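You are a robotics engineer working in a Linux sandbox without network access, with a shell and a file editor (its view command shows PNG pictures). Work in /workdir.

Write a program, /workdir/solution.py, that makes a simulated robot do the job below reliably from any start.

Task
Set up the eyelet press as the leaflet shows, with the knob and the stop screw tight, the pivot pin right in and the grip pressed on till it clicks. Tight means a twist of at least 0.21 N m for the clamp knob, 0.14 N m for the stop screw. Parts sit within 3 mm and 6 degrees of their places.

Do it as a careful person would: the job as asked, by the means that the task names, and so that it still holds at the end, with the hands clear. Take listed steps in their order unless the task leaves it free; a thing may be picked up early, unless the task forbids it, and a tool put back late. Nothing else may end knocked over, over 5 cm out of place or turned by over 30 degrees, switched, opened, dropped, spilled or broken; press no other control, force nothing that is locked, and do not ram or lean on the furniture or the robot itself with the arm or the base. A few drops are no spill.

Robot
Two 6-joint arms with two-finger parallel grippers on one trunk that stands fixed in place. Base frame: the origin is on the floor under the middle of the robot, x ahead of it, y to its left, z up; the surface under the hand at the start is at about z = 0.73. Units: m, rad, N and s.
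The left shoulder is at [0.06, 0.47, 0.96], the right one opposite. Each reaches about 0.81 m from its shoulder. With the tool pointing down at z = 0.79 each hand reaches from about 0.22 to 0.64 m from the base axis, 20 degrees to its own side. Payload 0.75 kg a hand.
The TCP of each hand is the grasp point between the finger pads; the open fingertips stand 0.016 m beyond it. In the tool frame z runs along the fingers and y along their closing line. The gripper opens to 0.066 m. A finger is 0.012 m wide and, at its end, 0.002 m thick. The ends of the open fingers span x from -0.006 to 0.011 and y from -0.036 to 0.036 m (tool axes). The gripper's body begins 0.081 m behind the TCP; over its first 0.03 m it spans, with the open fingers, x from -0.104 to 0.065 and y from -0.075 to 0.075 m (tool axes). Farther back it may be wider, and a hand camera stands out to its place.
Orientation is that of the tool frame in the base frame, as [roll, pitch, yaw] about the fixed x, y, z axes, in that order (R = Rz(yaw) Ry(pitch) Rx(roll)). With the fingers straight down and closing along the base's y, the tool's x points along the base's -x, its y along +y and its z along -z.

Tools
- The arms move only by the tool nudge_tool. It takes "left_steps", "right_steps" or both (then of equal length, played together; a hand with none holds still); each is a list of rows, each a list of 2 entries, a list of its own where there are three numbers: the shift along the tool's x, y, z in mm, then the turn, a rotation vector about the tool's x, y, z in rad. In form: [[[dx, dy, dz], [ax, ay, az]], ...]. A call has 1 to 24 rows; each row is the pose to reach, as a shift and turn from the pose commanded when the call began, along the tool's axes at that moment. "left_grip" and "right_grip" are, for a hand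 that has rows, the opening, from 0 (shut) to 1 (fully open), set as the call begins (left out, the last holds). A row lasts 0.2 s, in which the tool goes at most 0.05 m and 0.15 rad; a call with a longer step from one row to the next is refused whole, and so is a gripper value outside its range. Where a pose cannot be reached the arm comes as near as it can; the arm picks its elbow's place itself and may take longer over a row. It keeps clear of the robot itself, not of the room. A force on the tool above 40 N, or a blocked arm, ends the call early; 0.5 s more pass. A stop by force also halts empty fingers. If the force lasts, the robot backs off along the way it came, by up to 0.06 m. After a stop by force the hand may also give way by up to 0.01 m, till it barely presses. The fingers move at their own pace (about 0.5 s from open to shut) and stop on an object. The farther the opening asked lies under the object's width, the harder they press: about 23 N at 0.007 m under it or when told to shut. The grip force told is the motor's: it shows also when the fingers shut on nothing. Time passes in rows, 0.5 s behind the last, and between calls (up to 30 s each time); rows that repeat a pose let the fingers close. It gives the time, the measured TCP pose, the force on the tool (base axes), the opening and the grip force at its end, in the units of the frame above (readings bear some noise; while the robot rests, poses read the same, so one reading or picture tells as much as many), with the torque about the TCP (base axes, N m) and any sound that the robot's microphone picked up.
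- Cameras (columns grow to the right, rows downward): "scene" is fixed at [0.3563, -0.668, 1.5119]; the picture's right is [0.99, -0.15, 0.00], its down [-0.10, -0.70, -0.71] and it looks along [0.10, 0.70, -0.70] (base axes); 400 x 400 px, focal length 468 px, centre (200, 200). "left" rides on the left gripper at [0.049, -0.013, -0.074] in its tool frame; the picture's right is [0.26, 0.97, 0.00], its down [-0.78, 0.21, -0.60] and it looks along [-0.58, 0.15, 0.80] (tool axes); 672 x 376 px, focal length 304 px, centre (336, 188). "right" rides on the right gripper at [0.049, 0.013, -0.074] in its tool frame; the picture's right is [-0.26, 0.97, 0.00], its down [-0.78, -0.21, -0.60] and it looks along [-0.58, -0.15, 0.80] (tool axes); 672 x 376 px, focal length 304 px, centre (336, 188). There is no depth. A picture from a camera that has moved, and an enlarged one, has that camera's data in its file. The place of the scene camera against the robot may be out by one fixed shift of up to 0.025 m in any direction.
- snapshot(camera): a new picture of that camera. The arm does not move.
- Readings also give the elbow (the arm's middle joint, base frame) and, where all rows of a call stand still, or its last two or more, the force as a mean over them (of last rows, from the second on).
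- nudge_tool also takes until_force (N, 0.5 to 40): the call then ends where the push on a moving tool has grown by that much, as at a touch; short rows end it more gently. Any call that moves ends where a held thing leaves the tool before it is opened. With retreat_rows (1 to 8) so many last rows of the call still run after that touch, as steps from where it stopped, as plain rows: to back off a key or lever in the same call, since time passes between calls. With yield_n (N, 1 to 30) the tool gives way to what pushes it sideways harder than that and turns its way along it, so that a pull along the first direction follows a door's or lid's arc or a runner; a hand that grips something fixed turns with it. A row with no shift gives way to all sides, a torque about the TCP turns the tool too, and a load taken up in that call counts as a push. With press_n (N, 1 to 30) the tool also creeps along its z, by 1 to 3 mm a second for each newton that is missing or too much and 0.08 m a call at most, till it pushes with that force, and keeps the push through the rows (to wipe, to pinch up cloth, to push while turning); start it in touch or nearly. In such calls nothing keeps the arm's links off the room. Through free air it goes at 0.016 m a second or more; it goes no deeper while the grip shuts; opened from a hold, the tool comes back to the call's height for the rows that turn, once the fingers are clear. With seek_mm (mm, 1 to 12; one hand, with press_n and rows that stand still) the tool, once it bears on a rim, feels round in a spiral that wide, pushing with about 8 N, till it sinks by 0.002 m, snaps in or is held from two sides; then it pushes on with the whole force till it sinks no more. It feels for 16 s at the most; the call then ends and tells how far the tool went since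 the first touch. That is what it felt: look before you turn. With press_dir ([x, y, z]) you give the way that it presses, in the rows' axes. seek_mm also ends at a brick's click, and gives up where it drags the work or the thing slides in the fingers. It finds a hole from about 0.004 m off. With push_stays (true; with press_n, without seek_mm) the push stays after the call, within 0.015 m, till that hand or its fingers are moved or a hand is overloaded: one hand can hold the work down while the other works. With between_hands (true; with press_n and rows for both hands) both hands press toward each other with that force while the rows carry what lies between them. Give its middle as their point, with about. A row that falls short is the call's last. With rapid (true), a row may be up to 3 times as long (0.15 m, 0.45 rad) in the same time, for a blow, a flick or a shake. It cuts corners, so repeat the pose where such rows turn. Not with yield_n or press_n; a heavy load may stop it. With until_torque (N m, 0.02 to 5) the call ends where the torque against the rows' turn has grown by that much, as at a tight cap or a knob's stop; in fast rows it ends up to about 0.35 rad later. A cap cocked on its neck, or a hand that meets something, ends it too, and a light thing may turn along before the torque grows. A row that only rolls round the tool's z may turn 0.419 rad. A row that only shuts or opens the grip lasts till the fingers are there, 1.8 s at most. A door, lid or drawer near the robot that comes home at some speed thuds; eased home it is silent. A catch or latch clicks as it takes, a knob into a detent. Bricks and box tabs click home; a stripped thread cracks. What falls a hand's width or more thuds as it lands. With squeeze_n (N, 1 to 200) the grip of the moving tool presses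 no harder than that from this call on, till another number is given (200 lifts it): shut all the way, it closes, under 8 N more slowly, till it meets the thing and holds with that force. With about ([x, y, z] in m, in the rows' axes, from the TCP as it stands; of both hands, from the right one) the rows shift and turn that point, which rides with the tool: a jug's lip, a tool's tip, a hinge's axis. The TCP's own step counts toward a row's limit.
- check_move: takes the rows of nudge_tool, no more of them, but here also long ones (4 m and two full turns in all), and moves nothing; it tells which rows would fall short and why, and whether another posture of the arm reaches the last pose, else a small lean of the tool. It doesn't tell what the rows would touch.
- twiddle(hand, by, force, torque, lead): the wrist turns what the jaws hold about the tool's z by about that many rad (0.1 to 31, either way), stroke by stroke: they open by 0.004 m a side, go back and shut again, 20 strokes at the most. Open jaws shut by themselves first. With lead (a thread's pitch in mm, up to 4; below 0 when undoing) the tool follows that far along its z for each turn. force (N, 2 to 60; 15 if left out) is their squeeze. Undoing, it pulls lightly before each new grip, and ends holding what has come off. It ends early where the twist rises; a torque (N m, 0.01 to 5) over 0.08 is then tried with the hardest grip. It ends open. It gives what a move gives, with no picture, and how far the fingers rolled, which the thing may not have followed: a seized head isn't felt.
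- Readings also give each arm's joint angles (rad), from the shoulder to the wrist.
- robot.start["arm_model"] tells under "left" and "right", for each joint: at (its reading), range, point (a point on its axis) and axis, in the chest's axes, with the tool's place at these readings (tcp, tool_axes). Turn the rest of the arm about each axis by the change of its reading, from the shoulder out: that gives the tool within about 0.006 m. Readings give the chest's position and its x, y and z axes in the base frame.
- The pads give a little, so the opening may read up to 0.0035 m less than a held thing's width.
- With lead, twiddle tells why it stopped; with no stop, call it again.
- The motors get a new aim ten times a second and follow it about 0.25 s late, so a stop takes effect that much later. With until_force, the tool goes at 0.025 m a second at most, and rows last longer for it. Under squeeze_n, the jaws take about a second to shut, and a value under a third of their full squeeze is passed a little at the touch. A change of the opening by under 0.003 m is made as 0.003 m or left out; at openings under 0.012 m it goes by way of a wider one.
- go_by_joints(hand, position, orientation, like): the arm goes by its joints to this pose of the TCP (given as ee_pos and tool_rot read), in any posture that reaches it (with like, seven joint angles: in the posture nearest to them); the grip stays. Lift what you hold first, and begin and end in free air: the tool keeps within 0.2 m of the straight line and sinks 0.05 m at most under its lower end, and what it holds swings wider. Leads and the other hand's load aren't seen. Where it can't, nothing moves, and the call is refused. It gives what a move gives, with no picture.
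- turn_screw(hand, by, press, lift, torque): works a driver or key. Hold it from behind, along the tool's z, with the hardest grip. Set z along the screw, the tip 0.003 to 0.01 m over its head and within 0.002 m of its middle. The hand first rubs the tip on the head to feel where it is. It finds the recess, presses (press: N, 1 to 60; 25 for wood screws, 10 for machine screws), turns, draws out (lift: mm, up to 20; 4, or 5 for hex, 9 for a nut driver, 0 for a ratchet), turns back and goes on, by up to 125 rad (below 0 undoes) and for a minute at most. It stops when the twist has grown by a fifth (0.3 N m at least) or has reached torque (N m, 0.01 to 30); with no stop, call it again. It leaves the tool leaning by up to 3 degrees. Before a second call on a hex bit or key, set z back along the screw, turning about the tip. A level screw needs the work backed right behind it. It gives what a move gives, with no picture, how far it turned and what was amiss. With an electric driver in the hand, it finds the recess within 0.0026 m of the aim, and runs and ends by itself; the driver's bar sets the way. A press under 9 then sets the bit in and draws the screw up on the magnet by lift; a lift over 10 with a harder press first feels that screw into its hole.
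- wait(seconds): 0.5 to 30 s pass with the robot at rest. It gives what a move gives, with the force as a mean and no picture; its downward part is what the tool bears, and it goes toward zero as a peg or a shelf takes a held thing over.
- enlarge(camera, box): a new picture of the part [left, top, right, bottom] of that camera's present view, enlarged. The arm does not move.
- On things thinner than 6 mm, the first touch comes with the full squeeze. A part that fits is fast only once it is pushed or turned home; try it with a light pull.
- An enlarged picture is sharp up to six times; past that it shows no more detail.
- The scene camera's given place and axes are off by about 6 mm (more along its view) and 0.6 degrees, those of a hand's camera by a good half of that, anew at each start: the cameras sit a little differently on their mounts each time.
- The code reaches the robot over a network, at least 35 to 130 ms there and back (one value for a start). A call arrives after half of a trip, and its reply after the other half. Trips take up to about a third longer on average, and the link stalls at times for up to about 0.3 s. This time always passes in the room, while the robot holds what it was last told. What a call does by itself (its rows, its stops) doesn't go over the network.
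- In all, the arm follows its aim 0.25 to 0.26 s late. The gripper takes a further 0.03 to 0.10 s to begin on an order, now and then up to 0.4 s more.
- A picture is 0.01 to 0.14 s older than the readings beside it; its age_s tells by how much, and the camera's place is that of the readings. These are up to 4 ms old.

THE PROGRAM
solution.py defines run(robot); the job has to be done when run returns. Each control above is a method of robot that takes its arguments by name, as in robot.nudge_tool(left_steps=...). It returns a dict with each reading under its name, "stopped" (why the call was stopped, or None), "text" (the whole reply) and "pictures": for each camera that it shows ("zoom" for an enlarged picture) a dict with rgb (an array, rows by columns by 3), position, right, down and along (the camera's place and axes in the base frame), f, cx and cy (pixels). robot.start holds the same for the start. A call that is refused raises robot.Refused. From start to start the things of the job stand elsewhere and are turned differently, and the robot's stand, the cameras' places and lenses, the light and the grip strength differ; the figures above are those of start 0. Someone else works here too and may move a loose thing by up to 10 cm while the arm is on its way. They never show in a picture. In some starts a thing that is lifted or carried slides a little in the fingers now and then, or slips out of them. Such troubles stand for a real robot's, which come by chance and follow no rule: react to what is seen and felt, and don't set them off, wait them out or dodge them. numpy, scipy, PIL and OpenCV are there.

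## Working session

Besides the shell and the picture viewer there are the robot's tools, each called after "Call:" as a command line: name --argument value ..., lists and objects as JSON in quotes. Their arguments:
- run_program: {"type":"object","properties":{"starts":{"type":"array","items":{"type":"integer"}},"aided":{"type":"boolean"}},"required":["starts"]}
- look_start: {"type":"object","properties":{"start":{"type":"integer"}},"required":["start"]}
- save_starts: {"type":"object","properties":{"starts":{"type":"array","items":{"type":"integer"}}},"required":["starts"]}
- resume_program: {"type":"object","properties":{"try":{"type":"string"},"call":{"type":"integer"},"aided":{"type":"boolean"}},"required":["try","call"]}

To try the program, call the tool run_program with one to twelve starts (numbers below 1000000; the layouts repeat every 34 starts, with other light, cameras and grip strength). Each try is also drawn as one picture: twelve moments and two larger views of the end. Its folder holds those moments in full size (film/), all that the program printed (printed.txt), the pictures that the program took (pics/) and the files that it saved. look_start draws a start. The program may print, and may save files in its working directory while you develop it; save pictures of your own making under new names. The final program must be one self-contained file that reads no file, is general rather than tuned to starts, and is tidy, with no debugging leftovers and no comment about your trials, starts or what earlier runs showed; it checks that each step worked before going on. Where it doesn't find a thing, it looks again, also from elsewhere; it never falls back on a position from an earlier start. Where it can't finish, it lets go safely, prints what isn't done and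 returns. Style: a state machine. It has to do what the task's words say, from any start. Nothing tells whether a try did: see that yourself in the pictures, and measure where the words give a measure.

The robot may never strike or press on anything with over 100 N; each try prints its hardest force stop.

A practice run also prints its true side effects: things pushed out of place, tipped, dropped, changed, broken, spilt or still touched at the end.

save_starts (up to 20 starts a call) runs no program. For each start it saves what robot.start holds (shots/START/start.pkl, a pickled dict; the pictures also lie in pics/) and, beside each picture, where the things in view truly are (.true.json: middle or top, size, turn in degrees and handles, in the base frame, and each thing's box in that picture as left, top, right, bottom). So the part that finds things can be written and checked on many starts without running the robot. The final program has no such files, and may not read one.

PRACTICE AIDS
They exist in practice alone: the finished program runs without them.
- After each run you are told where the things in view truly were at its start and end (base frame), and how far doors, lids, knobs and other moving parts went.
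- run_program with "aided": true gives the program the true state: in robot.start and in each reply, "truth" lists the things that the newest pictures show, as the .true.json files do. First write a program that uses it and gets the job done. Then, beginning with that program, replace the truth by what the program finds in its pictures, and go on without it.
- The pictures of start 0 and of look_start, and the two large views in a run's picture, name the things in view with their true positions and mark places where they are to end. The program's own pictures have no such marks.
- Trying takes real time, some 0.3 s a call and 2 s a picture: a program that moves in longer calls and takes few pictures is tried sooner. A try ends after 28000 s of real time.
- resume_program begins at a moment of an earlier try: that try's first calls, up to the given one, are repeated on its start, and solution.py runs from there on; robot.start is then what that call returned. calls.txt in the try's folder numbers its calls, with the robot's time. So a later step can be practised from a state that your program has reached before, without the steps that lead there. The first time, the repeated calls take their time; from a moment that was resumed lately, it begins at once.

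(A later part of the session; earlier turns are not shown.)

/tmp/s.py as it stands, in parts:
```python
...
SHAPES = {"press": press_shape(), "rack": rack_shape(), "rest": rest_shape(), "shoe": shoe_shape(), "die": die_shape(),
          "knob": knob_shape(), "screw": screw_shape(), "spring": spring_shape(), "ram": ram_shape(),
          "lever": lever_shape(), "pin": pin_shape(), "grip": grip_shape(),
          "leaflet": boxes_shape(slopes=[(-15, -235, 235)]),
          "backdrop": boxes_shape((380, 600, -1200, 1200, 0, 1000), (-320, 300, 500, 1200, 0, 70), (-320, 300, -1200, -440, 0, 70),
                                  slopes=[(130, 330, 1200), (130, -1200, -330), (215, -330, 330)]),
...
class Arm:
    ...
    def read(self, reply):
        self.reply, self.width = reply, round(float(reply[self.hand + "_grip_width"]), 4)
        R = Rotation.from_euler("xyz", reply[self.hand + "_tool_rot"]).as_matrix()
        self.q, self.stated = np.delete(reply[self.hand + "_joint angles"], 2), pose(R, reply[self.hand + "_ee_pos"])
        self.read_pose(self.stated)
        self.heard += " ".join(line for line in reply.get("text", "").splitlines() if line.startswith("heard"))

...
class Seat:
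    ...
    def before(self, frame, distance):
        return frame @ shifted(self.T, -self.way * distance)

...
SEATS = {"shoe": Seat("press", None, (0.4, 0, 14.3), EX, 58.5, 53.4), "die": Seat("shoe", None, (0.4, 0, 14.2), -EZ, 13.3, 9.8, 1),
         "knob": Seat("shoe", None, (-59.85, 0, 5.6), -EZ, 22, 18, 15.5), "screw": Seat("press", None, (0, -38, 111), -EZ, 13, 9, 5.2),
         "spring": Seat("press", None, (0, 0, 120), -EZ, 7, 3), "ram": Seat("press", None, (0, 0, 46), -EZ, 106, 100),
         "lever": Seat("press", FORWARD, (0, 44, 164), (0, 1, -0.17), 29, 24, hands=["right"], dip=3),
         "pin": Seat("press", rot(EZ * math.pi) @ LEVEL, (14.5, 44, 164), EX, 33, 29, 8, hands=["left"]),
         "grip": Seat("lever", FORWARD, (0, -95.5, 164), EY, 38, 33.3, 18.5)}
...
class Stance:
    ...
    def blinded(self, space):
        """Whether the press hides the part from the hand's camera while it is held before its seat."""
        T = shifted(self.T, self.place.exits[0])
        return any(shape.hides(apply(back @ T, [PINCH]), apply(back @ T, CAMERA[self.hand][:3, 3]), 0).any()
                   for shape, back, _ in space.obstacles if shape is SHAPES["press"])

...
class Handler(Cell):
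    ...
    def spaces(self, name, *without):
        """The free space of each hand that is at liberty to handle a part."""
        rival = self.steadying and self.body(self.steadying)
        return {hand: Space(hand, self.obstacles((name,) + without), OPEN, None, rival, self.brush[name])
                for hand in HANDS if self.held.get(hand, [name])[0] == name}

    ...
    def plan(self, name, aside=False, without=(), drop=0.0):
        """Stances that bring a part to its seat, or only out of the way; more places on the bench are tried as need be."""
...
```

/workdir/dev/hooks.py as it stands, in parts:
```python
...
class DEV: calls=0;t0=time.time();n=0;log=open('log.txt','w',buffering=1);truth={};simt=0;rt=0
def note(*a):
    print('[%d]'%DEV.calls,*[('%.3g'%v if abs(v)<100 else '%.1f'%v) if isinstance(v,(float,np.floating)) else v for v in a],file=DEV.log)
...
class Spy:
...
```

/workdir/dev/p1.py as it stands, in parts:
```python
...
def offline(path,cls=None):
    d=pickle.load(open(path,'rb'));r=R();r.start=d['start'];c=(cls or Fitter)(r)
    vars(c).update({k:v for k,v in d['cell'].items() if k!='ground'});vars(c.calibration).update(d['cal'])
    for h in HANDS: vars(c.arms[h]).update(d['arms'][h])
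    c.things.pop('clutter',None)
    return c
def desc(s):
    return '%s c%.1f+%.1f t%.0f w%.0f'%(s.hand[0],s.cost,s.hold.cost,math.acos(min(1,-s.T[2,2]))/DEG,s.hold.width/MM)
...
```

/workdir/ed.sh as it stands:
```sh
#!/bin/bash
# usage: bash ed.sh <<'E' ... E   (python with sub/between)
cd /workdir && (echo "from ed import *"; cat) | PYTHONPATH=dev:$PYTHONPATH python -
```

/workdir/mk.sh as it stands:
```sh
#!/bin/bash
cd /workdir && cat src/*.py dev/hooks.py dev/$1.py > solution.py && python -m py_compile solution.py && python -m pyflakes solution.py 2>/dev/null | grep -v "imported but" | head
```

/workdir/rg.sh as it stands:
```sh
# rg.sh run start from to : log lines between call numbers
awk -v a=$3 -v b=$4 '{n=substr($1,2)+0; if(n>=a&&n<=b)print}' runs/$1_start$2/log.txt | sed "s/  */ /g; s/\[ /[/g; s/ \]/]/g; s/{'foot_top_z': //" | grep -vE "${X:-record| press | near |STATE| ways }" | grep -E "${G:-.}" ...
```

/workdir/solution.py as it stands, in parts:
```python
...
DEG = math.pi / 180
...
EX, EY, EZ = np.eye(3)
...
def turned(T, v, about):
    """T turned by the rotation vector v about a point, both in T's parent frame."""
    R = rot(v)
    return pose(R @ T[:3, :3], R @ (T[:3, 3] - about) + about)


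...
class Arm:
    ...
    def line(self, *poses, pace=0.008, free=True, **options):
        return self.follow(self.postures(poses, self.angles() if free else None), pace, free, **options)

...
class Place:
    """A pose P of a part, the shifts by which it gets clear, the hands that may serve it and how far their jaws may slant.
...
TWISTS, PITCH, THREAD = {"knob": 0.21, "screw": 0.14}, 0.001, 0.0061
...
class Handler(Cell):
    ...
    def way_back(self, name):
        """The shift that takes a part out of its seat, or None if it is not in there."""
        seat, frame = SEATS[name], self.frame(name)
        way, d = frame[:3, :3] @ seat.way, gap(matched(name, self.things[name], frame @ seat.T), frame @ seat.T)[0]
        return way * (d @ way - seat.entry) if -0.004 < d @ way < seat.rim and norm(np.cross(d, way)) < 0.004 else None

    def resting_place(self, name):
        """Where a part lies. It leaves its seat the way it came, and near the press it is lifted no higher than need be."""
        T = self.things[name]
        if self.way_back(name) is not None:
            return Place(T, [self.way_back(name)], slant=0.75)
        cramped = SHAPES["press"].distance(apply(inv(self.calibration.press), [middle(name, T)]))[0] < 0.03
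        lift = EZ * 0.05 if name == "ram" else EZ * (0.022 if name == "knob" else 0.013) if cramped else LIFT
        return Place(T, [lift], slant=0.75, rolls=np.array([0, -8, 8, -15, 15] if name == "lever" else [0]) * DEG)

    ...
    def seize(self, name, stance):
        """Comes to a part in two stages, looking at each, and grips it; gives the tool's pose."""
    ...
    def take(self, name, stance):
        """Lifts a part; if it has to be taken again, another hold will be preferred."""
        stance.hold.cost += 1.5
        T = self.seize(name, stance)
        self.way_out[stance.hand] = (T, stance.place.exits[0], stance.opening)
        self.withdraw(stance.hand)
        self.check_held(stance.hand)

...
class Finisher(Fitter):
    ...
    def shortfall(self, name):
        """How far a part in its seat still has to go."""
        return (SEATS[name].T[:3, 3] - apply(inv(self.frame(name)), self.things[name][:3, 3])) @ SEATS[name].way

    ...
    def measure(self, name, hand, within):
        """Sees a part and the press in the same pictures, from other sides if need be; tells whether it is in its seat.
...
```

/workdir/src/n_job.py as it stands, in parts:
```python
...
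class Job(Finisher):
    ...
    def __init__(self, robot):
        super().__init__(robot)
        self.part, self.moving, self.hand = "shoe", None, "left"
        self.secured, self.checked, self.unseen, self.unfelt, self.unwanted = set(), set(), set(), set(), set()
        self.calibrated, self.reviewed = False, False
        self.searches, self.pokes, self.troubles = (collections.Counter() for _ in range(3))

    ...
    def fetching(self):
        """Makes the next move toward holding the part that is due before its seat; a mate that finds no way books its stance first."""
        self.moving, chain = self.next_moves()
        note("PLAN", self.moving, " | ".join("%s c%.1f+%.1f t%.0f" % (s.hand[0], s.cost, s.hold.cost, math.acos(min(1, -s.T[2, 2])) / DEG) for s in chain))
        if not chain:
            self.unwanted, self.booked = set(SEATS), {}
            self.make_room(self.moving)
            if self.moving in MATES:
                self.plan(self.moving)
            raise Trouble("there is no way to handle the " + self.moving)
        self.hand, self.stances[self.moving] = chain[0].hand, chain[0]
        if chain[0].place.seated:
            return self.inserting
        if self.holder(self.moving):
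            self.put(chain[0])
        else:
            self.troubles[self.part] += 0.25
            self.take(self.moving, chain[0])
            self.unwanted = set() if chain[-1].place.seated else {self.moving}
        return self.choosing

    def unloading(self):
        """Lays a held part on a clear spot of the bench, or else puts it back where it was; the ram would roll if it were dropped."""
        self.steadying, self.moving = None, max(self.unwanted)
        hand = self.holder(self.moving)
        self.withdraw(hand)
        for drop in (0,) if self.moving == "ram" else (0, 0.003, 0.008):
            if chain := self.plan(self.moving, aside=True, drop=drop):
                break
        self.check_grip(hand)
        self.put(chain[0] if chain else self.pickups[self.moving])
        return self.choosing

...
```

```bash
cd /workdir && bash ed.sh <<'E'
sub('j_','''    def blinded(self, space):
        """Whether the press hides the part''','''    def blinded(self, space, name):
        """Whether a thing hides the part''')
sub('j_','''if shape is SHAPES["press"])

    def check''','''if shape is SHAPES[name])

    def check''')
sub('j_','''4 * self.blinded(space)''','''4 * self.blinded(space, "press") + 10 * self.blinded(space, "knob")''')
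E
cat dev/p1.py; grep -n -A16 "def hides" src/b_shape.py
```

```text
from util import *
class R: pass
def offline(path,cls=None):
    d=pickle.load(open(path,'rb'));r=R();r.start=d['start'];c=(cls or Fitter)(r)
    vars(c).update({k:v for k,v in d['cell'].items() if k!='ground'});vars(c.calibration).update(d['cal'])
    for h in HANDS: vars(c.arms[h]).update(d['arms'][h])
    c.things.pop('clutter',None)
    return c
def desc(s):
    return '%s c%.1f+%.1f t%.0f w%.0f'%(s.hand[0],s.cost,s.hold.cost,math.acos(min(1,-s.T[2,2]))/DEG,s.hold.width/MM)
if __name__=='__main__':
  for path in sys.argv[1:]:
    c=offline(path+'/state_sur.pkl');print(path[-12:],c.calibration.press[:2,3],round(heading(c.calibration.press[:3,0])/DEG))
    for n in 'shoe die knob screw spring ram pin lever grip'.split():
        t=time.time();ch=c.plan(n)
        if len(ch)!=2 or max(s.cost+s.hold.cost for s in ch)>float(os.environ.get('C',0)): print('  ',n,'%.0fs'%(time.time()-t),' | '.join(desc(s) for s in ch))
        c.things[n]=c.calibration.press@SEATS[n].T;c.placed.add(n)
105:    def hides(self, P, eye, grow):
106-        """Which points the shape, grown by so much, hides from the eye."""
107-        a = (P @ self.planes[:, :3].T + (self.planes[:, 3] - grow)).astype(np.float32)
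108-        b = (self.planes[:, :3] @ eye + (self.planes[:, 3] - grow)).astype(np.float32)
109-        rise = b - a
110-        t = -a / np.where(np.abs(rise) < 1e-9, np.float32(1e-9), rise)
111-        enter = np.maximum.reduceat(np.where(rise < 0, t, 0), self.starts, axis=1)
112-        leave = np.minimum.reduceat(np.where(rise >= 0, t, 1), self.starts, axis=1)
113-        return (np.maximum(enter, 0) < np.minimum(leave, 1)).any(1)
114-
115-    def facing(self, eye):
116-        """The samples that would show as an edge from the eye, and which of them lie on an outline."""
117-        v = eye - self.P
118-        a, b = (v * self.A).sum(1) > 0, (v * self.B).sum(1) > 0
119-        index = np.flatnonzero(np.where(self.sharp, a | b, a != b))
120-        return index, (a != b)[index]
```

```bash
cd /workdir/dev && cat > p5.py <<'E'
from p1 import *
for path in sys.argv[1:]:
    c=offline(path+'/state_sur.pkl');P=c.calibration.press
    c.things['shoe']=P@SEATS['shoe'].T;c.things['knob']=SEATS['knob'].before(P,float(os.environ.get('H',0.015)));c.placed|={'shoe','knob'}
    t=time.time();ch=c.plan('die');sp=c.spaces('die')
    print(path[-8:],'%.0fs'%(time.time()-t),' | '.join(desc(s) for s in ch),ch and (ch[-1].blinded(sp[ch[-1].hand],'knob'),ch[-1].blinded(sp[ch[-1].hand],'press')))
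E
(python p5.py ../runs/050_start{68,70,71,72,73,74,76,77,78,79,82,84} > /tmp/a.txt &  python p5.py ../runs/051_start{69,75,80,81,83,85,86,87} > /tmp/b.txt; wait); cat /tmp/a.txt /tmp/b.txt
```

```text
_start68 13s  []
_start70 17s  []
_start71 15s l c0.9+1.2 t40 w22 | l c1.0+1.2 t22 w22 | r c0.3+2.4 t8 w22 | r c10.9+2.4 t70 w22 (False, False)
_start72 26s  []
_start73 20s  []
_start74 13s l c5.0+5.8 t31 w22 | l c1.1+5.8 t30 w22 | r c1.6+2.4 t30 w22 | r c11.6+2.4 t70 w22 (False, False)
_start76 17s r c0.6+1.2 t40 w22 | r c0.6+1.2 t22 w22 | r c0.3+2.4 t8 w22 | r c10.8+2.4 t70 w22 (False, False)
_start77 16s l c0.8+1.4 t50 w22 | l c1.5+1.4 t12 w22 | r c0.6+2.1 t2 w22 | r c6.8+2.1 t60 w22 (False, False)
_start78 8s  []
_start79 26s  []
_start82 15s l c0.7+1.6 t50 w22 | l c0.5+1.6 t12 w22 | r c0.3+2.4 t8 w22 | r c13.1+2.4 t70 w22 (False, False)
_start84 14s l c0.5+1.1 t30 w22 | l c1.1+1.1 t32 w22 | r c0.3+2.4 t8 w22 | r c13.0+2.4 t70 w22 (False, False)
_start69 35s l c0.7+1.1 t30 w22 | l c1.1+1.1 t32 w22 | r c0.3+2.4 t8 w22 | r c28.0+2.4 t70 w22 (False, False)
_start75 6s r c1.2+2.0 t55 w22 | r c7.2+2.0 t55 w22 (False, False)
_start80 18s l c2.2+1.9 t50 w22 | l c0.4+1.9 t12 w22 | r c0.3+2.4 t8 w22 | r c11.8+2.4 t70 w22 (False, False)
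_start81 28s  []
_start83 13s l c6.1+2.1 t50 w22 | l c16.2+2.1 t50 w22 (False, True)
_start85 31s l c1.8+1.9 t50 w22 | l c0.4+1.9 t12 w22 | r c0.3+2.4 t8 w22 | r c29.5+2.4 t70 w22 (False, False)
_start86 12s l c0.4+1.3 t10 w22 | l c2.2+1.3 t52 w22 | r c0.7+2.1 t2 w22 | r c7.1+2.1 t60 w22 (False, False)
_start87 19s r c0.6+1.2 t40 w22 | r c0.9+1.2 t22 w22 | r c0.8+2.0 t7 w22 | r c9.8+2.0 t55 w22 (False, False)
```

```bash
cd /workdir && python - <<'E'
import glob,re,numpy as np
def vec(l): return [np.array(x.split(),float) for x in re.findall(r'\[([-\d.e ]+)\]',l)[1:]]
for f in sorted(glob.glob('runs/04[7-9]_start*/log.txt')+glob.glob('runs/05*_start*/log.txt')):
    L=open(f).read().split('\n')
    for k in [i for i,l in enumerate(L) if 'STATE releasing knob' in l]:
        c=[l for l in L[:k] if '] centre' in l][-1]; p=[l for l in L[:k] if 'PLAN knob' in l][-1].split()
        i0=[i for i,l in enumerate(L[:k]) if 'STATE inserting knob' in l][-1]
        dr=[l for l in L[i0:k] if '] drift' in l]
        m=[l for l in L[k:k+12] if 'MOVED knob' in l]; d=[l for l in L[k:k+12] if 'MOVED die' in l]
        if m:
            true=-vec(m[0])[0][:2]; tip=vec(c)[1][:2]
            print(f[5:-8].replace('_start',' '),p[3],p[5],'n',len(dr),'drift',vec(dr[-1])[0][:2].round(1),'hole',vec(c)[0][:2].round(1),'tip',tip.round(1),'true',true.round(1),m[0].split('tilt')[1].split('since')[0],'DIE'*len(d))
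E
```

```text
047 13 l t50 n 1 drift [ 0.6 -0.4] hole [-0.  -0.3] tip [0.2 0.3] true [0.1 1. ]  1 0  
047 16 l t60 n 1 drift [-0.2  0. ] hole [-0.1  0.5] tip [0.3 0.2] true [ 1.  -0.1]  0 0  
047 36 l t40 n 1 drift [ 0.  -0.3] hole [0.6 0.1] tip [ 0.2 -0.2] true [ 1.  -0.2]  0 0  
047 39 l t80 n 1 drift [-0.   0.2] hole [-0.1  0.6] tip [-0.4 -0.3] true [-1.4 -0.3]  0 0  
047 40 l t50 n 3 drift [ 0.  -0.7] hole [ 0.5 -0.7] tip [ 0.2 -0.1] true [1.  0.1]  1 0  
047 45 l t50 n 1 drift [ 0.2 -0.4] hole [-0.1 -0.7] tip [ 0.1 -0.1] true [-0. -0.]  1 0  
047 7 l t49 n 1 drift [-3.2  1.1] hole [ 0.3 -0. ] tip [-0.  -0.4] true [ 1.  -0.1]  0 0  
047 8 l t49 n 1 drift [0.4 0.4] hole [ 0.2 -0.6] tip [-0.  0.] true [-0. -0.]  0 0  
048 13 l t60 n 1 drift [-0.1 -0.5] hole [ 0.8 -0.5] tip [-0.1 -0.3] true [-0. -0.]  1 0  
048 36 l t50 n 1 drift [-0.1 -0. ] hole [ 0.4 -0.5] tip [-0.1  0.1] true [ 0.8 -1.2]  0 0  
048 37 l t60 n 1 drift [-0.  -0.2] hole [-0.2  0.1] tip [ 0.  -0.3] true [-0. -0.]  0 0  
048 39 l t50 n 1 drift [-0.5 -0.3] hole [-0.2  0.6] tip [-0.  -0.4] true [ 0.8 -0.5]  0 0  
048 42 l t51 n 1 drift [-0.2  0.5] hole [-0.7  0.4] tip [ 0.  -0.2] true [-0. -0.]  1 0  
048 44 l t60 n 1 drift [-0.1 -0.3] hole [-0.8  0.4] tip [-0.5  0. ] true [-1.4 -0.3]  1 0  
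048 50 l t59 n 1 drift [0.2 0.2] hole [0.  0.7] tip [0.4 0.1] true [-0. -0.]  1 0  
048 7 r t60 n 1 drift [0.4 0.5] hole [ 0.4 -0.2] tip [-0.4 -0.1] true [-0. -0.]  0 0  
049 34 l t80 n 1 drift [0.1 0.3] hole [0.1 0.9] tip [-0.1 -0.3] true [-1.   0.2]  1 0  
049 35 l t60 n 1 drift [ 0.1 -0.2] hole [-0.5  0.3] tip [ 0.4 -0.2] true [-0. -0.]  0 0  
049 38 l t50 n 1 drift [-0.3 -0. ] hole [ 0.2 -0.5] tip [ 0.2 -0.2] true [-0.1  1. ]  0 0  
049 41 r t60 n 1 drift [0.2 0.7] hole [ 0.2 -0. ] tip [-0.1  0.1] true [-0.1 -1. ]  1 0  
049 43 l t50 n 1 drift [ 0.1 -0.1] hole [0.1 0.8] tip [-0.4 -0.1] true [0. 1.]  0 0  
049 46 l t60 n 1 drift [-0.2 -0. ] hole [-0.   0.7] tip [0.3 0.3] true [0.2 1. ]  0 0  
049 48 l t60 n 1 drift [ 0.  -0.4] hole [ 0.6 -0.5] tip [-0.2 -0.2] true [-0. -0.]  0 0  
049 49 l t50 n 1 drift [-0.2  0. ] hole [-0.4 -0.1] tip [-0.2  0.4] true [-0. -0.]  1 0  
049 51 l t60 n 1 drift [ 0.2 -0.2] hole [-0.   0.6] tip [-0.  -0.4] true [-0. -0.]  1 0  
049 52 l t60 n 1 drift [-0.7 -0. ] hole [-0.2 -0.4] tip [0.1 0.1] true [-0. -0.]  0 0  
049 53 r t50 n 1 drift [0.7 0.6] hole [0.4 0.6] tip [ 0.2 -0.2] true [-0.1 -1. ]  0 0  
049 73 l t80 n 1 drift [0.1 1. ] hole [-0.7  0.3] tip [-0.2  0. ] true [-0. -0.]  1 0  
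050 68 l t80 n 1 drift [-0.2  1.2] hole [0.7 0.3] tip [ 0.2 -0.3] true [-0.7  1.2]  0 0  DIE
050 70 l t50 n 1 drift [-0.  -0.1] hole [-0.1  0.4] tip [ 0.  -0.1] true [-0.2 -1. ]  0 0  
050 71 l t60 n 1 drift [ 0.1 -0.6] hole [ 0.1 -0.3] tip [-0.3  0.3] true [-0.1  1. ]  1 0  
050 72 l t48 n 1 drift [ 0.3 -0.5] hole [ 0.3 -0.7] tip [ 0.2 -0.4] true [1.  0.1]  0 0  
050 74 l t60 n 1 drift [-0.1 -0. ] hole [-0.6 -0.5] tip [-0.2  0.1] true [-0.1  1. ]  1 0  
050 76 l t51 n 1 drift [-0.  -0.2] hole [0.1 0.5] tip [-0.3 -0.2] true [-1.   0.1]  1 0  
050 77 l t50 n 1 drift [0.2 0.8] hole [ 0.3 -0.3] tip [-0.1 -0. ] true [0. 1.]  1 0  
050 78 l t60 n 1 drift [-0.4 -0. ] hole [-0.3  0.2] tip [0.4 0.2] true [0.6 0.8]  0 0  
050 79 l t60 n 1 drift [ 0.3 -0.1] hole [ 0.6 -0.6] tip [ 0.5 -0.1] true [ 1.  -0.2]  1 0  
050 82 l t50 n 3 drift [-0.  -0.2] hole [ 0.8 -0.3] tip [-0.2 -0.2] true [-0. -0.]  0 0  
050 84 l t59 n 1 drift [-0.2  0.6] hole [-0.1 -0.5] tip [-0.2  0.1] true [ 0.9 -1.1]  1 0  
051 104 l t50 n 1 drift [ 0.  -0.1] hole [-0.1 -0.3] tip [-0.   0.3] true [ 1.  -0.2]  1 0  
051 107 l t80 n 1 drift [-0.1  0.6] hole [-0.3  1. ] tip [-0.2 -0.2] true [-0. -0.]  0 0  
051 108 l t50 n 1 drift [-0.2 -0.1] hole [ 0.1 -0.4] tip [ 0.1 -0.1] true [-0. -0.]  0 0  
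051 69 l t60 n 1 drift [ 0.1 -0.1] hole [0.2 0.2] tip [-0.1  0.1] true [-0.7  1.2]  0 0  
051 73 l t80 n 1 drift [0.5 1.6] hole [0.8 0. ] tip [0.  0.3] true [0.5 0.8]  0 0  
051 75 r t60 n 1 drift [-0.   0.6] hole [-0.4  0.3] tip [0.2 0.5] true [ 1.  -0.1]  1 0  
051 80 l t50 n 1 drift [-0.2 -0.3] hole [ 0.4 -0.1] tip [0.2 0.2] true [0.2 1. ]  1 0  
051 81 l t50 n 1 drift [ 0.6 -0.5] hole [-0.6  0.2] tip [-0.3 -0.1] true [-0. -0.]  1 0  
051 83 l t50 n 1 drift [ 0.4 -0. ] hole [-0.6  0.5] tip [-0.2 -0.3] true [-0. -0.]  0 0  
051 85 l t60 n 1 drift [ 0.  -0.3] hole [-0.3  0. ] tip [0. 0.] true [0.2 1. ]  1 0  
051 86 l t60 n 1 drift [-0.6 -0.6] hole [-0.8  0.4] tip [-0.3 -0.2] true [-0. -0.]  0 0  
051 87 r t50 n 1 drift [-0.5 -0.3] hole [0.1 0.9] tip [0.3 0. ] true [-0. -0.]  1 0  
```

```bash
cd /workdir/dev && export H=0.006; (python p5.py ../runs/050_start{68,70,72,73,78} > /tmp/a.txt &  python p5.py ../runs/050_start79 ../runs/051_start{69,81,83,85} > /tmp/b.txt; wait); cat /tmp/a.txt /tmp/b.txt | sed 's/ w22//g'
```

```text
_start68 13s  []
_start70 17s  []
_start72 29s  []
_start73 21s  []
_start78 8s  []
_start79 23s  []
_start69 38s l c0.7+1.1 t30 | l c1.1+1.1 t32 | r c0.3+2.4 t8 | r c27.2+2.4 t70 (False, False)
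_start81 29s  []
_start83 13s l c6.1+2.1 t50 | l c16.2+2.1 t50 (False, True)
_start85 30s l c1.8+1.9 t50 | l c0.4+1.9 t12 | r c0.3+2.4 t8 | r c27.8+2.4 t70 (False, False)
```

```bash
cd /workdir/dev && sed -i "s/    t=time.time();ch=c.plan('die')/    c.brush['die']=float(os.environ.get('B',0));t=time.time();ch=c.plan('die')/" p5.py; export H=0.015; for B in 0.0015 0.0045; do export B; echo B $B; (python p5.py ../runs/050_start{68,70,72,73} > /tmp/a.txt &  python p5.py ../runs/050_start{78,79} ../runs/051_start{81,83} > /tmp/b.txt; wait); cat /tmp/a.txt /tmp/b.txt | sed 's/ w22//g'; done; sed -n '/^def cheapest_chain/,/^def best_sweep/p' ../src/j_hold.py
```

```text
B 0.0015
_start68 13s  []
_start70 17s  []
_start72 34s l c0.3+1.1 t30 | l c0.9+1.1 t32 | r c0.3+2.4 t8 | r c19.3+2.4 t70 (False, False)
_start73 20s  []
_start78 8s  []
_start79 24s  []
_start81 28s  []
_start83 14s l c4.7+2.1 t50 | l c14.3+2.1 t50 (False, True)
B 0.0045
_start68 8s l c0.5+1.0 t20 | l c2.1+1.0 t42 | r c0.3+2.0 t7 | r c6.1+2.0 t55 (False, False)
_start70 9s r c3.9+2.1 t50 | r c15.4+2.1 t50 (False, True)
_start72 15s r c2.8+3.1 t60 | r c19.2+3.1 t60 (False, False)
_start73 9s r c4.0+1.6 t60 | r c12.2+1.6 t60 (False, False)
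_start78 7s l c5.1+2.6 t40 | l c0.6+2.6 t22 | l c0.3+2.0 t7 | l c6.6+2.0 t55 (False, False)
_start79 25s  []
_start81 27s  []
_start83 16s l c3.4+2.1 t50 | l c12.5+2.1 t50 (False, True)
def cheapest_chain(name, places, spaces, held=None):
    """The cost and the stances, taking and leaving by turns, that bring a part from the first place, or a hand, to a goal.

    Stances are checked against the surroundings only when they come into question.
    """
    grips = [held] * bool(held) + [(hand, hold) for hand in spaces for hold in holds(name)]
    table = {}
    for i, place in enumerate(places):
        poses = np.array([spun(A, roll) for A in alike(name, place.P) for roll in place.rolls])
        for k, (hand, hold) in enumerate(grips):
            served = hand in place.hands and (place.settles is place or hold.width < 0.014)
            tools = poses[:len(poses) * served] @ inv(hold.G)
            slant = max(place.slant, 0.8 if held and k == 0 else 0)
            fit = np.flatnonzero((tools[:, 2, 2] < (0.2 if place.seated else -0.3)) & (np.abs(tools[:, 2, 1]) < slant))
            table[i, k] = sorted((Stance(hand, hold, tools[n], place, place.rolls[n % len(place.rolls)]) for n in fit),
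                                 key=lambda stance: stance.cost)
    onward = np.array([math.inf if place.goal else 0 for place in places])
    source = [places.index(place.settles) for place in places]
    costs = np.array([[table[i, k][0].cost if table[i, k] else math.inf for k in range(len(grips))] for i in range(len(places))])
    fees = np.array([hold.cost + 7 for _, hold in grips])
    while True:
        in_hand = [np.r_[0, np.full(len(grips) - 1, math.inf)] if held else costs[0] + fees]
        lying = [(in_hand[0] + costs).min(1)]
        for _ in range(3):
            in_hand.append(((lying[-1] + onward)[:, None] + costs[source]).min(0) + fees)
            lying.append((in_hand[-1] + costs).min(1))
        total, moves, place = min((lying[n][i], n, i) for n in range(4) for i in np.flatnonzero(onward))
        if total == math.inf:
            return total, []
        cells = []
        for n in range(moves, -1, -1):
            k = (in_hand[n] + costs[place]).argmin()
            cells.append((place, k))
            place = (lying[n - 1] + onward + costs[source, k]).argmin() if n else 0
            cells += [(source[place], k)] * bool(n or not held)
        cell = next((cell for cell in cells[-1:] + cells if not table[cell][0].checked), None)
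        if cell is None:
            return total, [table[cell][0] for cell in cells[::-1]]
        table[cell][0].check(spaces[grips[cell[1]][0]])
        table[cell].sort(key=lambda stance: stance.cost)
        costs[cell] = table[cell][0].cost


def best_sweep(name, P, spaces):
```

```bash
cd /workdir && cp solution.py dev/old/solution_052.py && grep -n -A22 "def withdraw" src/i_sight.py && bash ed.sh <<'E'
sub('k_','''            return Place(T, [self.way_back(name)], slant=0.75)''','''            return Place(T, [self.way_back(name)], slant=0.75, turn=-12 * DEG * (name in TWISTS and T[2, 2] > 0.995))''')
sub('k_','''        """Lifts a part; if it has to be taken again, another hold will be preferred."""
        stance.hold.cost += 1.5
        T = self.seize(name, stance)
''','''        """Lifts a part, turning it first if it stands in a thread; if it has to be taken again, another hold will be preferred."""
        stance.hold.cost += 1.5
        T = turned(self.seize(name, stance), -EZ * stance.place.turn, stance.place.P[:3, 3])
        if stance.place.turn:
            self.arms[stance.hand].line(T, free=False)
''')
sub('n_','''        if not chain:
            self.unwanted, self.booked = set(SEATS), {}
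''','''        if not chain and self.brush["die"] > 0.002 and "knob" in self.placed - self.secured and self.repeats["knob"] < 2:
            return self.clearing
        if not chain:
            self.unwanted, self.booked = set(SEATS), {}
''')
sub('n_','''    def unloading(self):''','''    def clearing(self):
        """Takes the knob out again, if it only stands in its thread, when it leaves no room to put the die back."""
        self.repeats["knob"] += 1
        self.unwanted = set(SEATS)
        loose = not self.held and self.measure("knob", self.hand, math.inf) and self.shortfall("knob") > THREAD - 0.0012
        if loose and (chain := self.plan("knob", aside=True)):
            self.moving, self.brush["die"] = "knob", 0
            self.placed.remove("knob")
            self.take("knob", chain[0])
        return self.choosing

    def unloading(self):''')
E
sed -i 's/self\.pokes/self.repeats/g' src/n_job.py; grep -n "repeats" src/*.py | cut -c1-150
cat > dev/t11.py <<'E'
class DevJob(Job):
    faked=False
    def tightening(self):
        if not self.faked:
            self.faked=True;self.part='die';return self.clearing
        return self.finishing
def run(robot):
    robot=Spy(robot);c=DEV.cell=DevJob(robot)
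    try: c.run()
    except Exception: note(traceback.format_exc());print('CRASH')
E
./mk.sh t11
```

```text
43:    def withdraw(self, hand):
44-        """Goes out of a tight spot in a straight line, as far as the arm can, with the fingers open unless they carry a part."""
45-        if hand in self.way_out:
46-            arm, (T, shift, opening) = self.arms[hand], self.way_out.pop(hand)
47-            if hand not in self.held and arm.told < opening:
48-                arm.relax()
49-                arm.grip(opening)
50-            left = norm(shift) - gap(T, arm.tool())[0] @ unit(shift)
51-            for length in np.arange(left, 0.004, -0.01):
52-                with contextlib.suppress(Trouble):
53-                    arm.line(shifted(arm.tool(), unit(shift) * length), pace=0.01, free=False)
54-                    return
55-
56-    def travel(self, hand, q, margin=0.025):
57-        """Takes an arm to a posture through free space, more slowly with a part in hand."""
58-        self.withdraw(hand)
59-        path = None if q is None else self.space(hand).route(self.arms[hand].angles(), q, margin)
60-        if path is None:
61-            raise Trouble("the " + hand + " arm finds no free way")
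62-        self.arms[hand].follow(path, 0.02 if hand in self.held else 0.035)
63-
64-    def waiting(self, hand):
65-        """A posture out of the other arm's way; a hand that carries something stays low over the bench."""
src/n_job.py:21:        self.searches, self.repeats, self.troubles = (collections.Counter() for _ in range(3))
src/n_job.py:115:        if not chain and self.brush["die"] > 0.002 and "knob" in self.placed - self.secured and self.repeats["knob"] < 2:
src/n_job.py:136:        self.repeats["knob"] += 1
src/n_job.py:204:        if name == "grip" and norm(self.sway()) > 0.0013 + 0.0003 * self.repeats["lever"] ** 2:
src/n_job.py:225:        self.repeats[self.part] += 1
src/n_job.py:226:        if not self.poke(self.part, np.minimum(np.multiply(POKES[self.part], self.repeats[self.part]), 34)) and self.part == "grip":
src/n_job.py:232:        self.repeats["lever"] += 1
```

Call:
run_program --starts '[68,79,81,73]' --aided true

```text
start 68: the program ran to its end; ended at 718 s after 326 calls; force stops 0; side effects: none; picture: runs/053_start68/film.png
truly, at the start (base frame, m): die shoe middle [0.449, 0.027, 0.735], turned 37.0 degrees; eyelet die middle [0.529, 0.167, 0.742], turned 111.0 degrees; return spring middle [0.346, 0.043, 0.743], turned 83.0 degrees; press ram middle [0.462, 0.241, 0.797], turned -72.0 degrees; press lever middle [0.574, -0.23, 0.762], turned -171.0 degrees; pivot pin middle [0.483, -0.241, 0.755], turned -46.0 degrees; clamp knob middle [0.541, 0.322, 0.744], turned 20.0 degrees; stop screw middle [0.427, 0.302, 0.741], turned 154.0 degrees; lever grip middle [0.558, -0.314, 0.759], turned -46.0 degrees; tooling rack middle [0.411, 0.196, 0.752], turned -72.0 degrees; lever rest middle [0.549, -0.261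, 0.742], turned -46.0 degrees
truly, at the end (base frame, m): die shoe middle [0.521, -0.047, 0.749], turned -76.0 degrees; eyelet die middle [0.553, -0.039, 0.756], turned 2.0 degrees; return spring middle [0.346, 0.043, 0.743], turned 83.0 degrees; press ram middle [0.462, 0.241, 0.797], turned -72.0 degrees; press lever middle [0.574, -0.23, 0.762], turned -171.0 degrees; pivot pin middle [0.483, -0.241, 0.755], turned -46.0 degrees; clamp knob middle [0.495, -0.054, 0.761], turned 177.0 degrees; stop screw middle [0.427, 0.302, 0.741], turned 154.0 degrees; lever grip middle [0.558, -0.314, 0.759], turned -46.0 degrees; small parts board middle [0.392, 0.508, 0.741], turned -76.0 degrees; brake ring middle [0.425, 0.49, 0.751], turned -76.0 degrees
Not fitted, or not confirmed: knob, screw, spring, ram, lever, pin, grip

start 79: the program ran to its end; ended at 825 s after 350 calls; force stops 0; side effects: none; picture: runs/053_start79/film.png
truly, at the start (base frame, m): die shoe middle [0.54, 0.193, 0.735], turned -179.0 degrees; eyelet die middle [0.374, 0.316, 0.754], turned 103.0 degrees; return spring middle [0.245, 0.222, 0.743], turned -47.0 degrees; press ram middle [0.345, 0.386, 0.797], turned -73.0 degrees; press lever middle [0.454, -0.065, 0.762], turned 149.0 degrees; pivot pin middle [0.378, -0.014, 0.755], turned -86.0 degrees; clamp knob middle [0.533, 0.328, 0.744], turned -93.0 degrees; stop screw middle [0.393, 0.234, 0.741], turned -29.0 degrees; lever grip middle [0.388, -0.119, 0.759], turned -87.0 degrees; tooling rack middle [0.293, 0.342, 0.752], turned -73.0 degrees; lever rest middle [0.415, -0.072, 0.742], turned -86.0 degrees
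truly, at the end (base frame, m): die shoe middle [0.416, 0.092, 0.749], turned -81.0 degrees; eyelet die middle [0.449, 0.097, 0.756], turned -22.0 degrees; return spring middle [0.245, 0.222, 0.743], turned -47.0 degrees; press ram middle [0.344, 0.386, 0.797], turned -73.0 degrees; press lever middle [0.454, -0.065, 0.762], turned 149.0 degrees; pivot pin middle [0.378, -0.014, 0.755], turned -86.0 degrees; clamp knob middle [0.389, 0.087, 0.761], turned 155.0 degrees; stop screw middle [0.393, 0.234, 0.741], turned -29.0 degrees; lever grip middle [0.388, -0.119, 0.759], turned -87.0 degrees; brake ring middle [0.36, 0.635, 0.751], turned -80.0 degrees; small parts board middle [0.328, 0.655, 0.741], turned -80.0 degrees; spring drum middle [0.351, 0.687, 0.746], turned -80.0 degrees; tooling rack middle [0.293, 0.342, 0.752], turned -73.0 degrees; board cover middle [0.501, -0.482, 0.743], turned 10.0 degrees
Trouble while fitting the die: the die is not made out in the fingers
Trouble while fitting the die: the die has slipped out
Trouble while fitting the die: the die is not in its seat
Not fitted, or not confirmed: knob, screw, spring, ram, lever, pin, grip

start 81: the program ran to its end; ended at 633 s after 299 calls; force stops 0; side effects: none; picture: runs/053_start81/film.png
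truly, at the start (base frame, m): die shoe middle [0.375, 0.177, 0.735], turned 56.0 degrees; eyelet die middle [0.334, 0.284, 0.742], turned -132.0 degrees; return spring middle [0.296, 0.148, 0.743], turned -63.0 degrees; press ram middle [0.486, 0.452, 0.797], turned -93.0 degrees; press lever middle [0.474, -0.103, 0.762], turned 150.0 degrees; pivot pin middle [0.396, -0.054, 0.755], turned -85.0 degrees; clamp knob middle [0.476, 0.268, 0.744], turned 6.0 degrees; stop screw middle [0.442, 0.31, 0.741], turned 103.0 degrees; lever grip middle [0.408, -0.158, 0.759], turned -85.0 degrees; lever rest middle [0.435, -0.111, 0.742], turned -85.0 degrees; eyelet press leaflet middle [0.68, 0.094, 0.863], turned -90.0 degrees
truly, at the end (base frame, m): die shoe middle [0.459, 0.111, 0.749], turned -85.0 degrees; eyelet die middle [0.492, 0.114, 0.756], turned 172.0 degrees; return spring middle [0.296, 0.148, 0.743], turned -63.0 degrees; press ram middle [0.486, 0.452, 0.797], turned -93.0 degrees; press lever middle [0.474, -0.103, 0.762], turned 150.0 degrees; pivot pin middle [0.396, -0.054, 0.755], turned -85.0 degrees; clamp knob middle [0.432, 0.108, 0.761], turned -167.0 degrees; stop screw middle [0.442, 0.31, 0.741], turned 103.0 degrees; lever grip middle [0.408, -0.158, 0.759], turned -85.0 degrees; brake ring middle [0.438, 0.657, 0.751], turned -84.0 degrees; small parts board middle [0.408, 0.679, 0.741], turned -84.0 degrees; tooling rack middle [0.423, 0.428, 0.752], turned -93.0 degrees; board cover middle [0.507, -0.467, 0.743], turned 6.0 degrees
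Trouble while fitting the shoe: the shoe has slipped out
Trouble while fitting the shoe: the left arm was stopped: the held thing left the tool
Trouble while fitting the shoe: the shoe is not where it was
Not fitted, or not confirmed: knob, screw, spring, ram, lever, pin, grip

start 73: the program ran to its end; ended at 1730 s after 761 calls; force stops 0; side effects: none; picture: runs/053_start73/film.png
truly, at the start (base frame, m): die shoe middle [0.321, 0.023, 0.735], turned 86.0 degrees; eyelet die middle [0.242, 0.147, 0.742], turned 111.0 degrees; return spring middle [0.531, 0.28, 0.743], turned 86.0 degrees; press ram middle [0.379, 0.294, 0.797], turned -56.0 degrees; press lever middle [0.517, -0.09, 0.762], turned -153.0 degrees; pivot pin middle [0.433, -0.129, 0.755], turned -28.0 degrees; clamp knob middle [0.444, 0.174, 0.744], turned 97.0 degrees; stop screw middle [0.311, 0.239, 0.753], turned -109.0 degrees; lever grip middle [0.527, -0.175, 0.759], turned -28.0 degrees; tooling rack middle [0.344, 0.236, 0.752], turned -56.0 degrees; lever rest middle [0.502, -0.128, 0.742], turned -28.0 degrees
truly, at the end (base frame, m): die shoe middle [0.509, 0.007, 0.749], turned -57.0 degrees; eyelet die middle [0.539, 0.021, 0.762], turned 30.0 degrees; return spring middle [0.531, 0.28, 0.743], turned 86.0 degrees; press ram middle [0.379, 0.294, 0.797], turned -56.0 degrees; press lever middle [0.321, 0.094, 0.738], turned 30.0 degrees; pivot pin middle [0.442, -0.136, 0.755], turned -33.0 degrees; clamp knob middle [0.4, 0.041, 0.744], turned 120.0 degrees; stop screw middle [0.311, 0.239, 0.753], turned -109.0 degrees; lever grip middle [0.533, -0.184, 0.759], turned 2.0 degrees; spring drum middle [0.213, 0.528, 0.746], turned -57.0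 degrees; sewing tape leaflet middle [0.325, 0.77, 0.863], turned -57.0 degrees; brake ring middle [0.242, 0.484, 0.751], turned -57.0 degrees; small parts board middle [0.205, 0.489, 0.741], turned -57.0 degrees
Trouble while fitting the shoe: there is no way to handle the shoe
Trouble while fitting the die: the die has shifted in the fingers
Trouble while fitting the die: the die is not in its seat
Trouble while fitting the die: the die was not found
Trouble while fitting the die: the die is not in its seat
Trouble while fitting the die: the die was not found
Trouble while fitting the die: the die is not in its seat
Trouble while fitting the die: there is no way to handle the die
Trouble while fitting the die: there is no way to handle the die
Trouble while fitting the die: there is no way to handle the die
Trouble while fitting the die: there is no way to handle the die
Not fitted, or not confirmed: die, knob, screw, spring, ram, lever, pin, grip
```

```bash
cd /workdir; for s in 68 79 81; do grep -E "STATE clearing|PLAN knob|gripped knob|MOVED die" runs/053_start$s/log.txt | cut -c1-60 | tr '\n' ';'; echo; done; G="TROUBLE|MOVED|PLAN|centre|TRUE die|try die 0.[6-9]|clearing" X="nothing" W=120 bash rg.sh 053 73 100 800 | head -70
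```

```text
[195] PLAN knob l c0.8+2.2 t10 | l c4.4+2.2 t80;[208] gripped knob 26.6 33.3;[210] PLAN knob l c4.0+0.0 t80;[242] STATE clearing die;[256] gripped knob 26.2 33.1;[269] PLAN knob r c0.7+1.6 t30 | r c0.7+1.6 t60;[276] gripped knob 26.6 33.2;[278] PLAN knob r c0.7+0.0 t60;
[235] PLAN knob l c0.8+1.6 t30 | l c0.9+1.6 t60;[243] gripped knob 26.6 29.2;[245] PLAN knob l c0.9+0.0 t60;[278] STATE clearing die;[289] gripped knob 26.5 29.2;[305] PLAN knob l c0.7+1.6 t30 | l c0.7+1.6 t60;[312] gripped knob 26.5 28.8;[314] PLAN knob l c0.7+0.0 t60;
[181] PLAN knob l c6.5+1.6 t30 | l c0.8+1.6 t60;[188] gripped knob 26.5 33.1;[190] PLAN knob l c0.9+0.0 t60;[235] STATE clearing die;[247] gripped knob 26.5 32.9;[262] PLAN knob l c1.3+1.4 t40 | l c0.5+1.4 t50;[269] gripped knob 26.5 33.2;[271] PLAN knob l c0.5+0.0 t50;
[103] MOVED lever by [0.3 -1.38 -5.] tilt 88 90 since 102
[106] PLAN shoe 
[106] TROUBLE there is no way to handle the shoe 
[106] PLAN shoe l c2.1+1.2 t10 | l c1.9+1.2 t10 | r c1.9+1.4 t30 | r c3.5+1.4 t30
[119] PLAN shoe l c3.4+0.0 t10 | r c1.9+1.4 t30 | r c3.5+1.4 t30
[127] MOVED shoe by [0.3 -1.38 -1.] tilt 0 0 since 126
[129] PLAN shoe r c1.8+1.4 t30 | r c3.5+1.4 t30
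[141] PLAN shoe r c3.3+0.0 t29
[164] PLAN die l c0.8+1.2 t40 | l c0.8+1.2 t22 | r c0.3+2.0 t7 | r c9.3+2.0 t55
[176] PLAN die l c1.0+0.0 t22 | r c0.3+2.0 t7 | r c9.3+2.0 t55
[184] MOVED die by [3.51 7.26 -5.] tilt 62 60 since 183
[186] try die 0.606 333 0.994 False False False [370.13 5.55 740.54] -0.163
[186] PLAN die r c0.3+2.0 t6 | r c9.3+2.0 t55
[197] MOVED die by [1.09 1.68 1.] tilt 60 61 since 196
[199] PLAN die r c8.3+0.0 t55
[227] TROUBLE the die has shifted in the fingers 
[245] PLAN die r c0.4+1.5 t5 | r c0.5+1.5 t7 | r c0.3+2.1 t2 | r c5.9+2.1 t60
[256] PLAN die r c0.5+0.0 t7 | r c0.3+2.1 t2 | r c5.9+2.1 t60
[263] MOVED die by [-0.54 -0.84 -2.] tilt 62 60 since 262
[265] PLAN die r c0.3+2.1 t1 | r c5.9+2.1 t60
[278] PLAN die r c6.0+0.0 t60
[323] PLAN knob l c3.2+2.2 t18 | l c3.5+2.2 t80
[336] PLAN knob l c3.6+0.0 t80
[349] centre 0.772 [1.27 -0.6 0.] [-0.18 0.59 4.83]
[351] centre 0.807 [0.29 0.71 0.] [0.16 1.1 0.3]
[353] centre 0.8 [0.2 1.01 0.] [0.26 1.45 -0.01]
[355] centre 0.773 [0.27 1.05 0.] [0.39 1.3 -3.]
[357] centre 0.778 [0.37 0.98 0.] [0.81 0.32 -2.21]
[359] centre 0.815 [0.1 0.43 0.] [-0.6 0.09 -0.59]
[361] centre 0.816 [-0.39 0.68 0.] [-0.88 -0.19 -0.54]
[363] centre 0.819 [-0.47 0.71 0.] [-0.91 -0.15 -0.5]
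[365] centre 0.81 [-0.54 0.71 0.] [-0.72 -0.4 -0.1]
[367] centre 0.806 [-0.7 0.66 0.] [-0.22 -0.87 1.09]
[369] centre 0.819 [-0.63 0.66 0.] [0.3 0.64 -0.27]
[371] centre 0.799 [-0.7 0.73 0.] [0.53 0.05 0.07]
[373] MOVED knob by [-0.54 -0.84 -7.] tilt 1 0 since 372
[382] STATE clearing die
[408] MOVED knob by [-0.95 7.75 -5.] tilt 91 67 since 407
[410] PLAN knob r c0.4+1.2 t27 | r c0.3+1.2 t40
[419] PLAN knob r c0.3+0.0 t40
[432] centre 0.878 [-0.54 -0.32 0.] [-1.69 -0.25 -0.9]
[434] centre 0.878 [-0.95 -0.62 0.] [-0.73 -0.25 0.23]
[436] centre 0.871 [0.07 0.45 0.] [0.65 0.64 0.58]
[438] centre 0.865 [0.3 0.59 0.] [0.98 1. 1.1]
[440] centre 0.859 [0.38 0.54 0.] [-0.7 0.67 -1.42]
[442] centre 0.87 [-0.57 -0.02 0.] [0.08 -0.2 -1.99]
[444] MOVED die by [0.35 -4.99 6.] tilt 0 34 since 443
[444] MOVED knob by [0. 0. -5.] tilt 0 0 since 443
[460] TROUBLE the die is not in its seat 
[547] TROUBLE the die was not found 
[568] TROUBLE the die is not in its seat 
[687] TROUBLE the die was not found 
[708] TROUBLE the die is not in its seat 
[719] MOVED pin by [1.24 -9.14 0.] tilt 90 90 since 718
[719] MOVED grip by [-1.28 -7.51 0.] tilt 89 89 since 718
[719] MOVED rest by [0.7 -9.98 0.] tilt 0 0 since 718
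[727] try die 0.728 319 0.748 False False False [538.56 20.89 764.32] 21.9
[727] PLAN die 
[727] TROUBLE there is no way to handle the die 
[727] PLAN die 
[727] TROUBLE there is no way to handle the die 
[727] PLAN die 
[727] STATE clearing die
[758] PLAN die 
[758] TROUBLE there is no way to handle the die 
[758] PLAN die 
[758] TROUBLE there is no way to handle the die 
```

```bash
cd /workdir && sed -n 4,11p src/h_find.py; grep -n -A8 "^def rest_turns" src/h_find.py; grep -n -A8 "^def storey" src/h_find.py; G="try die|seated die" X="nothing" W=120 bash rg.sh 053 73 445 500 | head -12; grep -E "^\[71[5-9]\]|^\[720\]" runs/053_start73/log.txt | grep -v " press " | cut -c1-100
```

```text
# How each thing may rest: the tilt of its z from the vertical, its turns about that z, and the step of heading to try.
RESTS = {"rack": [(0, (0,), 5)], "rest": [(0, (0,), 5)], "spring": [(0, (0,), 45), (90, (0, 90, 180, 270), 15)],
         "screw": [(90, (0,), 12), (180, (0,), 360), (70, (0,), 15)], "shoe": [(0, (0,), 7.5)],
         "knob": [(90, (0, 22), 12), (180, (0, 15, 30), 360), (69, (0,), 15)], "pin": [(85, (0,), 12), (180, (0,), 360)],
         "grip": [(90, (0,), 10), (0, (0,), 360)], "ram": [(86, (0,), 7.5), (180, (0,), 360)], "lever": [(90, (0, 90), 5)],
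         "die": [(0, (0,), 360), (157, (0,), 45), (90, (0,), 20), (62, (0,), 20), (28, (0,), 45)]}
SPINS = {"spring": (0, 90, 180, 270), "knob": (0, 15, 30)}
89:def rest_turns(name, leaning):
90-    rests = RESTS[name] + [(tilt, SPINS.get(name, (0,)), 20) for tilt in (20, 45, 70) * leaning]
91-    return [rot(EZ * yaw * DEG) @ rot(EY * tilt * DEG) @ rot(EZ * spin * DEG)
92-            for tilt, spins, step in rests for spin in spins for yaw in np.arange(0, 360, step)]
93-
94-
95-def tinted(name, rgb, neutral):
96-    """Mask of the pixels that have a thing's colour."""
97-    return np.all([(t > low) & (t < high) for t, (low, high) in zip(tints(rgb, neutral), TINTS[name])], axis=0)
122:def storey(point, others):
123-    """The height of the press's head if a point is just above that, or else the height of the bench."""
124-    near = any(shape is SHAPES["press"] and shape.distance(apply(inv(T), [point]))[0] < 0.03 for shape, T in others)
125-    return BENCH_Z + HEAD * (near and point[2] > BENCH_Z + HEAD - 0.01)
126-
127-
128-def floor_under(point, others):
129-    """The height of the bench, or of the flat top that lies on it, under a point."""
130-    tops = {SHAPES[name]: top for name, top in TOPS.items()}
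[454] seated die 0.3 439 [0.96 0.5 6.71] [-0.37 0.48 -0.] 0.748
[460] seated die 0.329 481 [0.26 -1.49 6.76] [0.66 2.33 0.] 0.865
[468] try die 0.47 157 0.228 False True False [547.8 23.51 760.02] 17.9
[473] try die 0.0268 347 1 False False False [391.76 6.52 742.21] 0.182
[479] try die 0 0 0.096 False False False [414.64 2.59 740.78] 1.11e-13
[480] try die 0 0 0.32 False False False [435.53 19.12 740.78] 1.11e-13
[481] try die 0 0 0.0503 False False False [431.03 36.7 740.77] -0.002
[482] try die 0.479 73 0.172 False False False [494.72 -28.53 755.18] 14.5
[483] try die 0.484 322 0.794 False False False [546.96 40.74 764.52] 23.1
[486] try die 0.501 191 0.447 False False False [547.35 43.63 768.33] 27.3
[488] try die 0.355 318 0.347 False False False [545.91 39.1 763.46] 22.6
[491] try die 0 0 0.000561 False False False [594.95 29.8 740.78] 1.11e-13
[715] poke 1.5 [-0.16 -1.15  0.73] [-16.21  -4.65   4.1 ]
[716] poke 3 [-0.09  0.23 -0.26] [-20.39  -5.4    4.4 ]
[718] STATE checking shoe
[719] MOVED pin by [ 1.24 -9.14  0.  ] tilt 90 90 since 718
[719] MOVED grip by [-1.28 -7.51  0.  ] tilt 89 89 since 718
[719] MOVED rest by [ 0.7  -9.98  0.  ] tilt 0 0 since 718
```

```bash
cd /workdir && sed -n '/    def space(self/,/    def withdraw/p;/    def park/,/    def screens/p;/    def visit/,/    def measure_mount/p' src/i_sight.py; grep -n "def " src/e_plan.py; ls runs/053_start73/pics | grep -E "^46[6-9]"; ls runs/053_start73 | tr '\n' ' '
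```

```text
    def space(self, hand):
        width = self.arms[hand].width if hand in self.held else max(self.arms[hand].width, self.arms[hand].opening)
        return Space(hand, self.obstacles(), width, self.held_points(hand), self.body(OTHER[hand]))

    def withdraw(self, hand):
    def park(self, hand):
        if hand != self.steadying and norm(self.arms[hand].angles() - self.waiting(hand)) > 0.2:
            self.travel(hand, self.waiting(hand))

    def look(self, hand, point=None, radius=0.05):
        """A picture from a hand's camera, enlarged round a point if one is given."""
        arm = self.arms[hand]
        if point is None:
            picture = self.robot.snapshot(camera=hand)["pictures"][hand]
        else:
            lens = self.robot.start["pictures"][hand]
            size, c = np.array(lens["rgb"].shape[1::-1]), apply(inv(arm.camera()), point)
            depth = max(c[2], 0.02)
            span = np.rint(size * np.clip(2 * radius * lens["f"] / depth / size[1], 1 / 6, 1))
            corner = np.clip(np.rint(np.array([lens["cx"], lens["cy"]]) + lens["f"] * c[:2] / depth - span / 2), 0, size - span)
            picture = self.robot.enlarge(camera=hand, box=np.r_[corner, corner + span].astype(int).tolist())["pictures"]["zoom"]
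        arm.read_camera(picture)
        return View(picture, arm.camera(), [(jaws_shape(arm.width), inv(self.calibration.mount[hand]))])

    def screens(self, hand, without=()):
    def visit(self, hand, *args, **options):
        """Takes a hand to a vantage, with empty fingers open so that they hide little; tells whether there was one."""
        self.withdraw(hand)
        if hand not in self.held:
            self.arms[hand].opening = OPEN
        q = self.vantage(hand, *args, **options)
        if q is not None:
            self.travel(hand, q)
        return q is not None

    def measure_mount(self, hand, views):
16:def hand_balls(hand, width_mm):
31:def body_balls(hand, q, width, held=None):
41:def off_stand(P):
48:def strain(q, slack=0.0):
56:def comfortable(q, slack=0.0):
64:    def __init__(self, hand, obstacles, width, held=None, rival=None, brush=0.0):
68:    def room(self, q, width=None):
80:    def crowding(self, q, width, least=0.001):
97:    def passable(self, a, b, margin):
102:    def raised(self, q, height):
112:    def escape(self, q, margin):
128:    def skim(self, a, b, margin):
138:    def route(self, a, b, margin):
151:    def connect(self, a, b, margin):
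163:    def explore(self, a, b, margin):
467_zoom.json
467_zoom.png
calls.txt dbg film film.png log.txt pics printed.txt solution.py 
```

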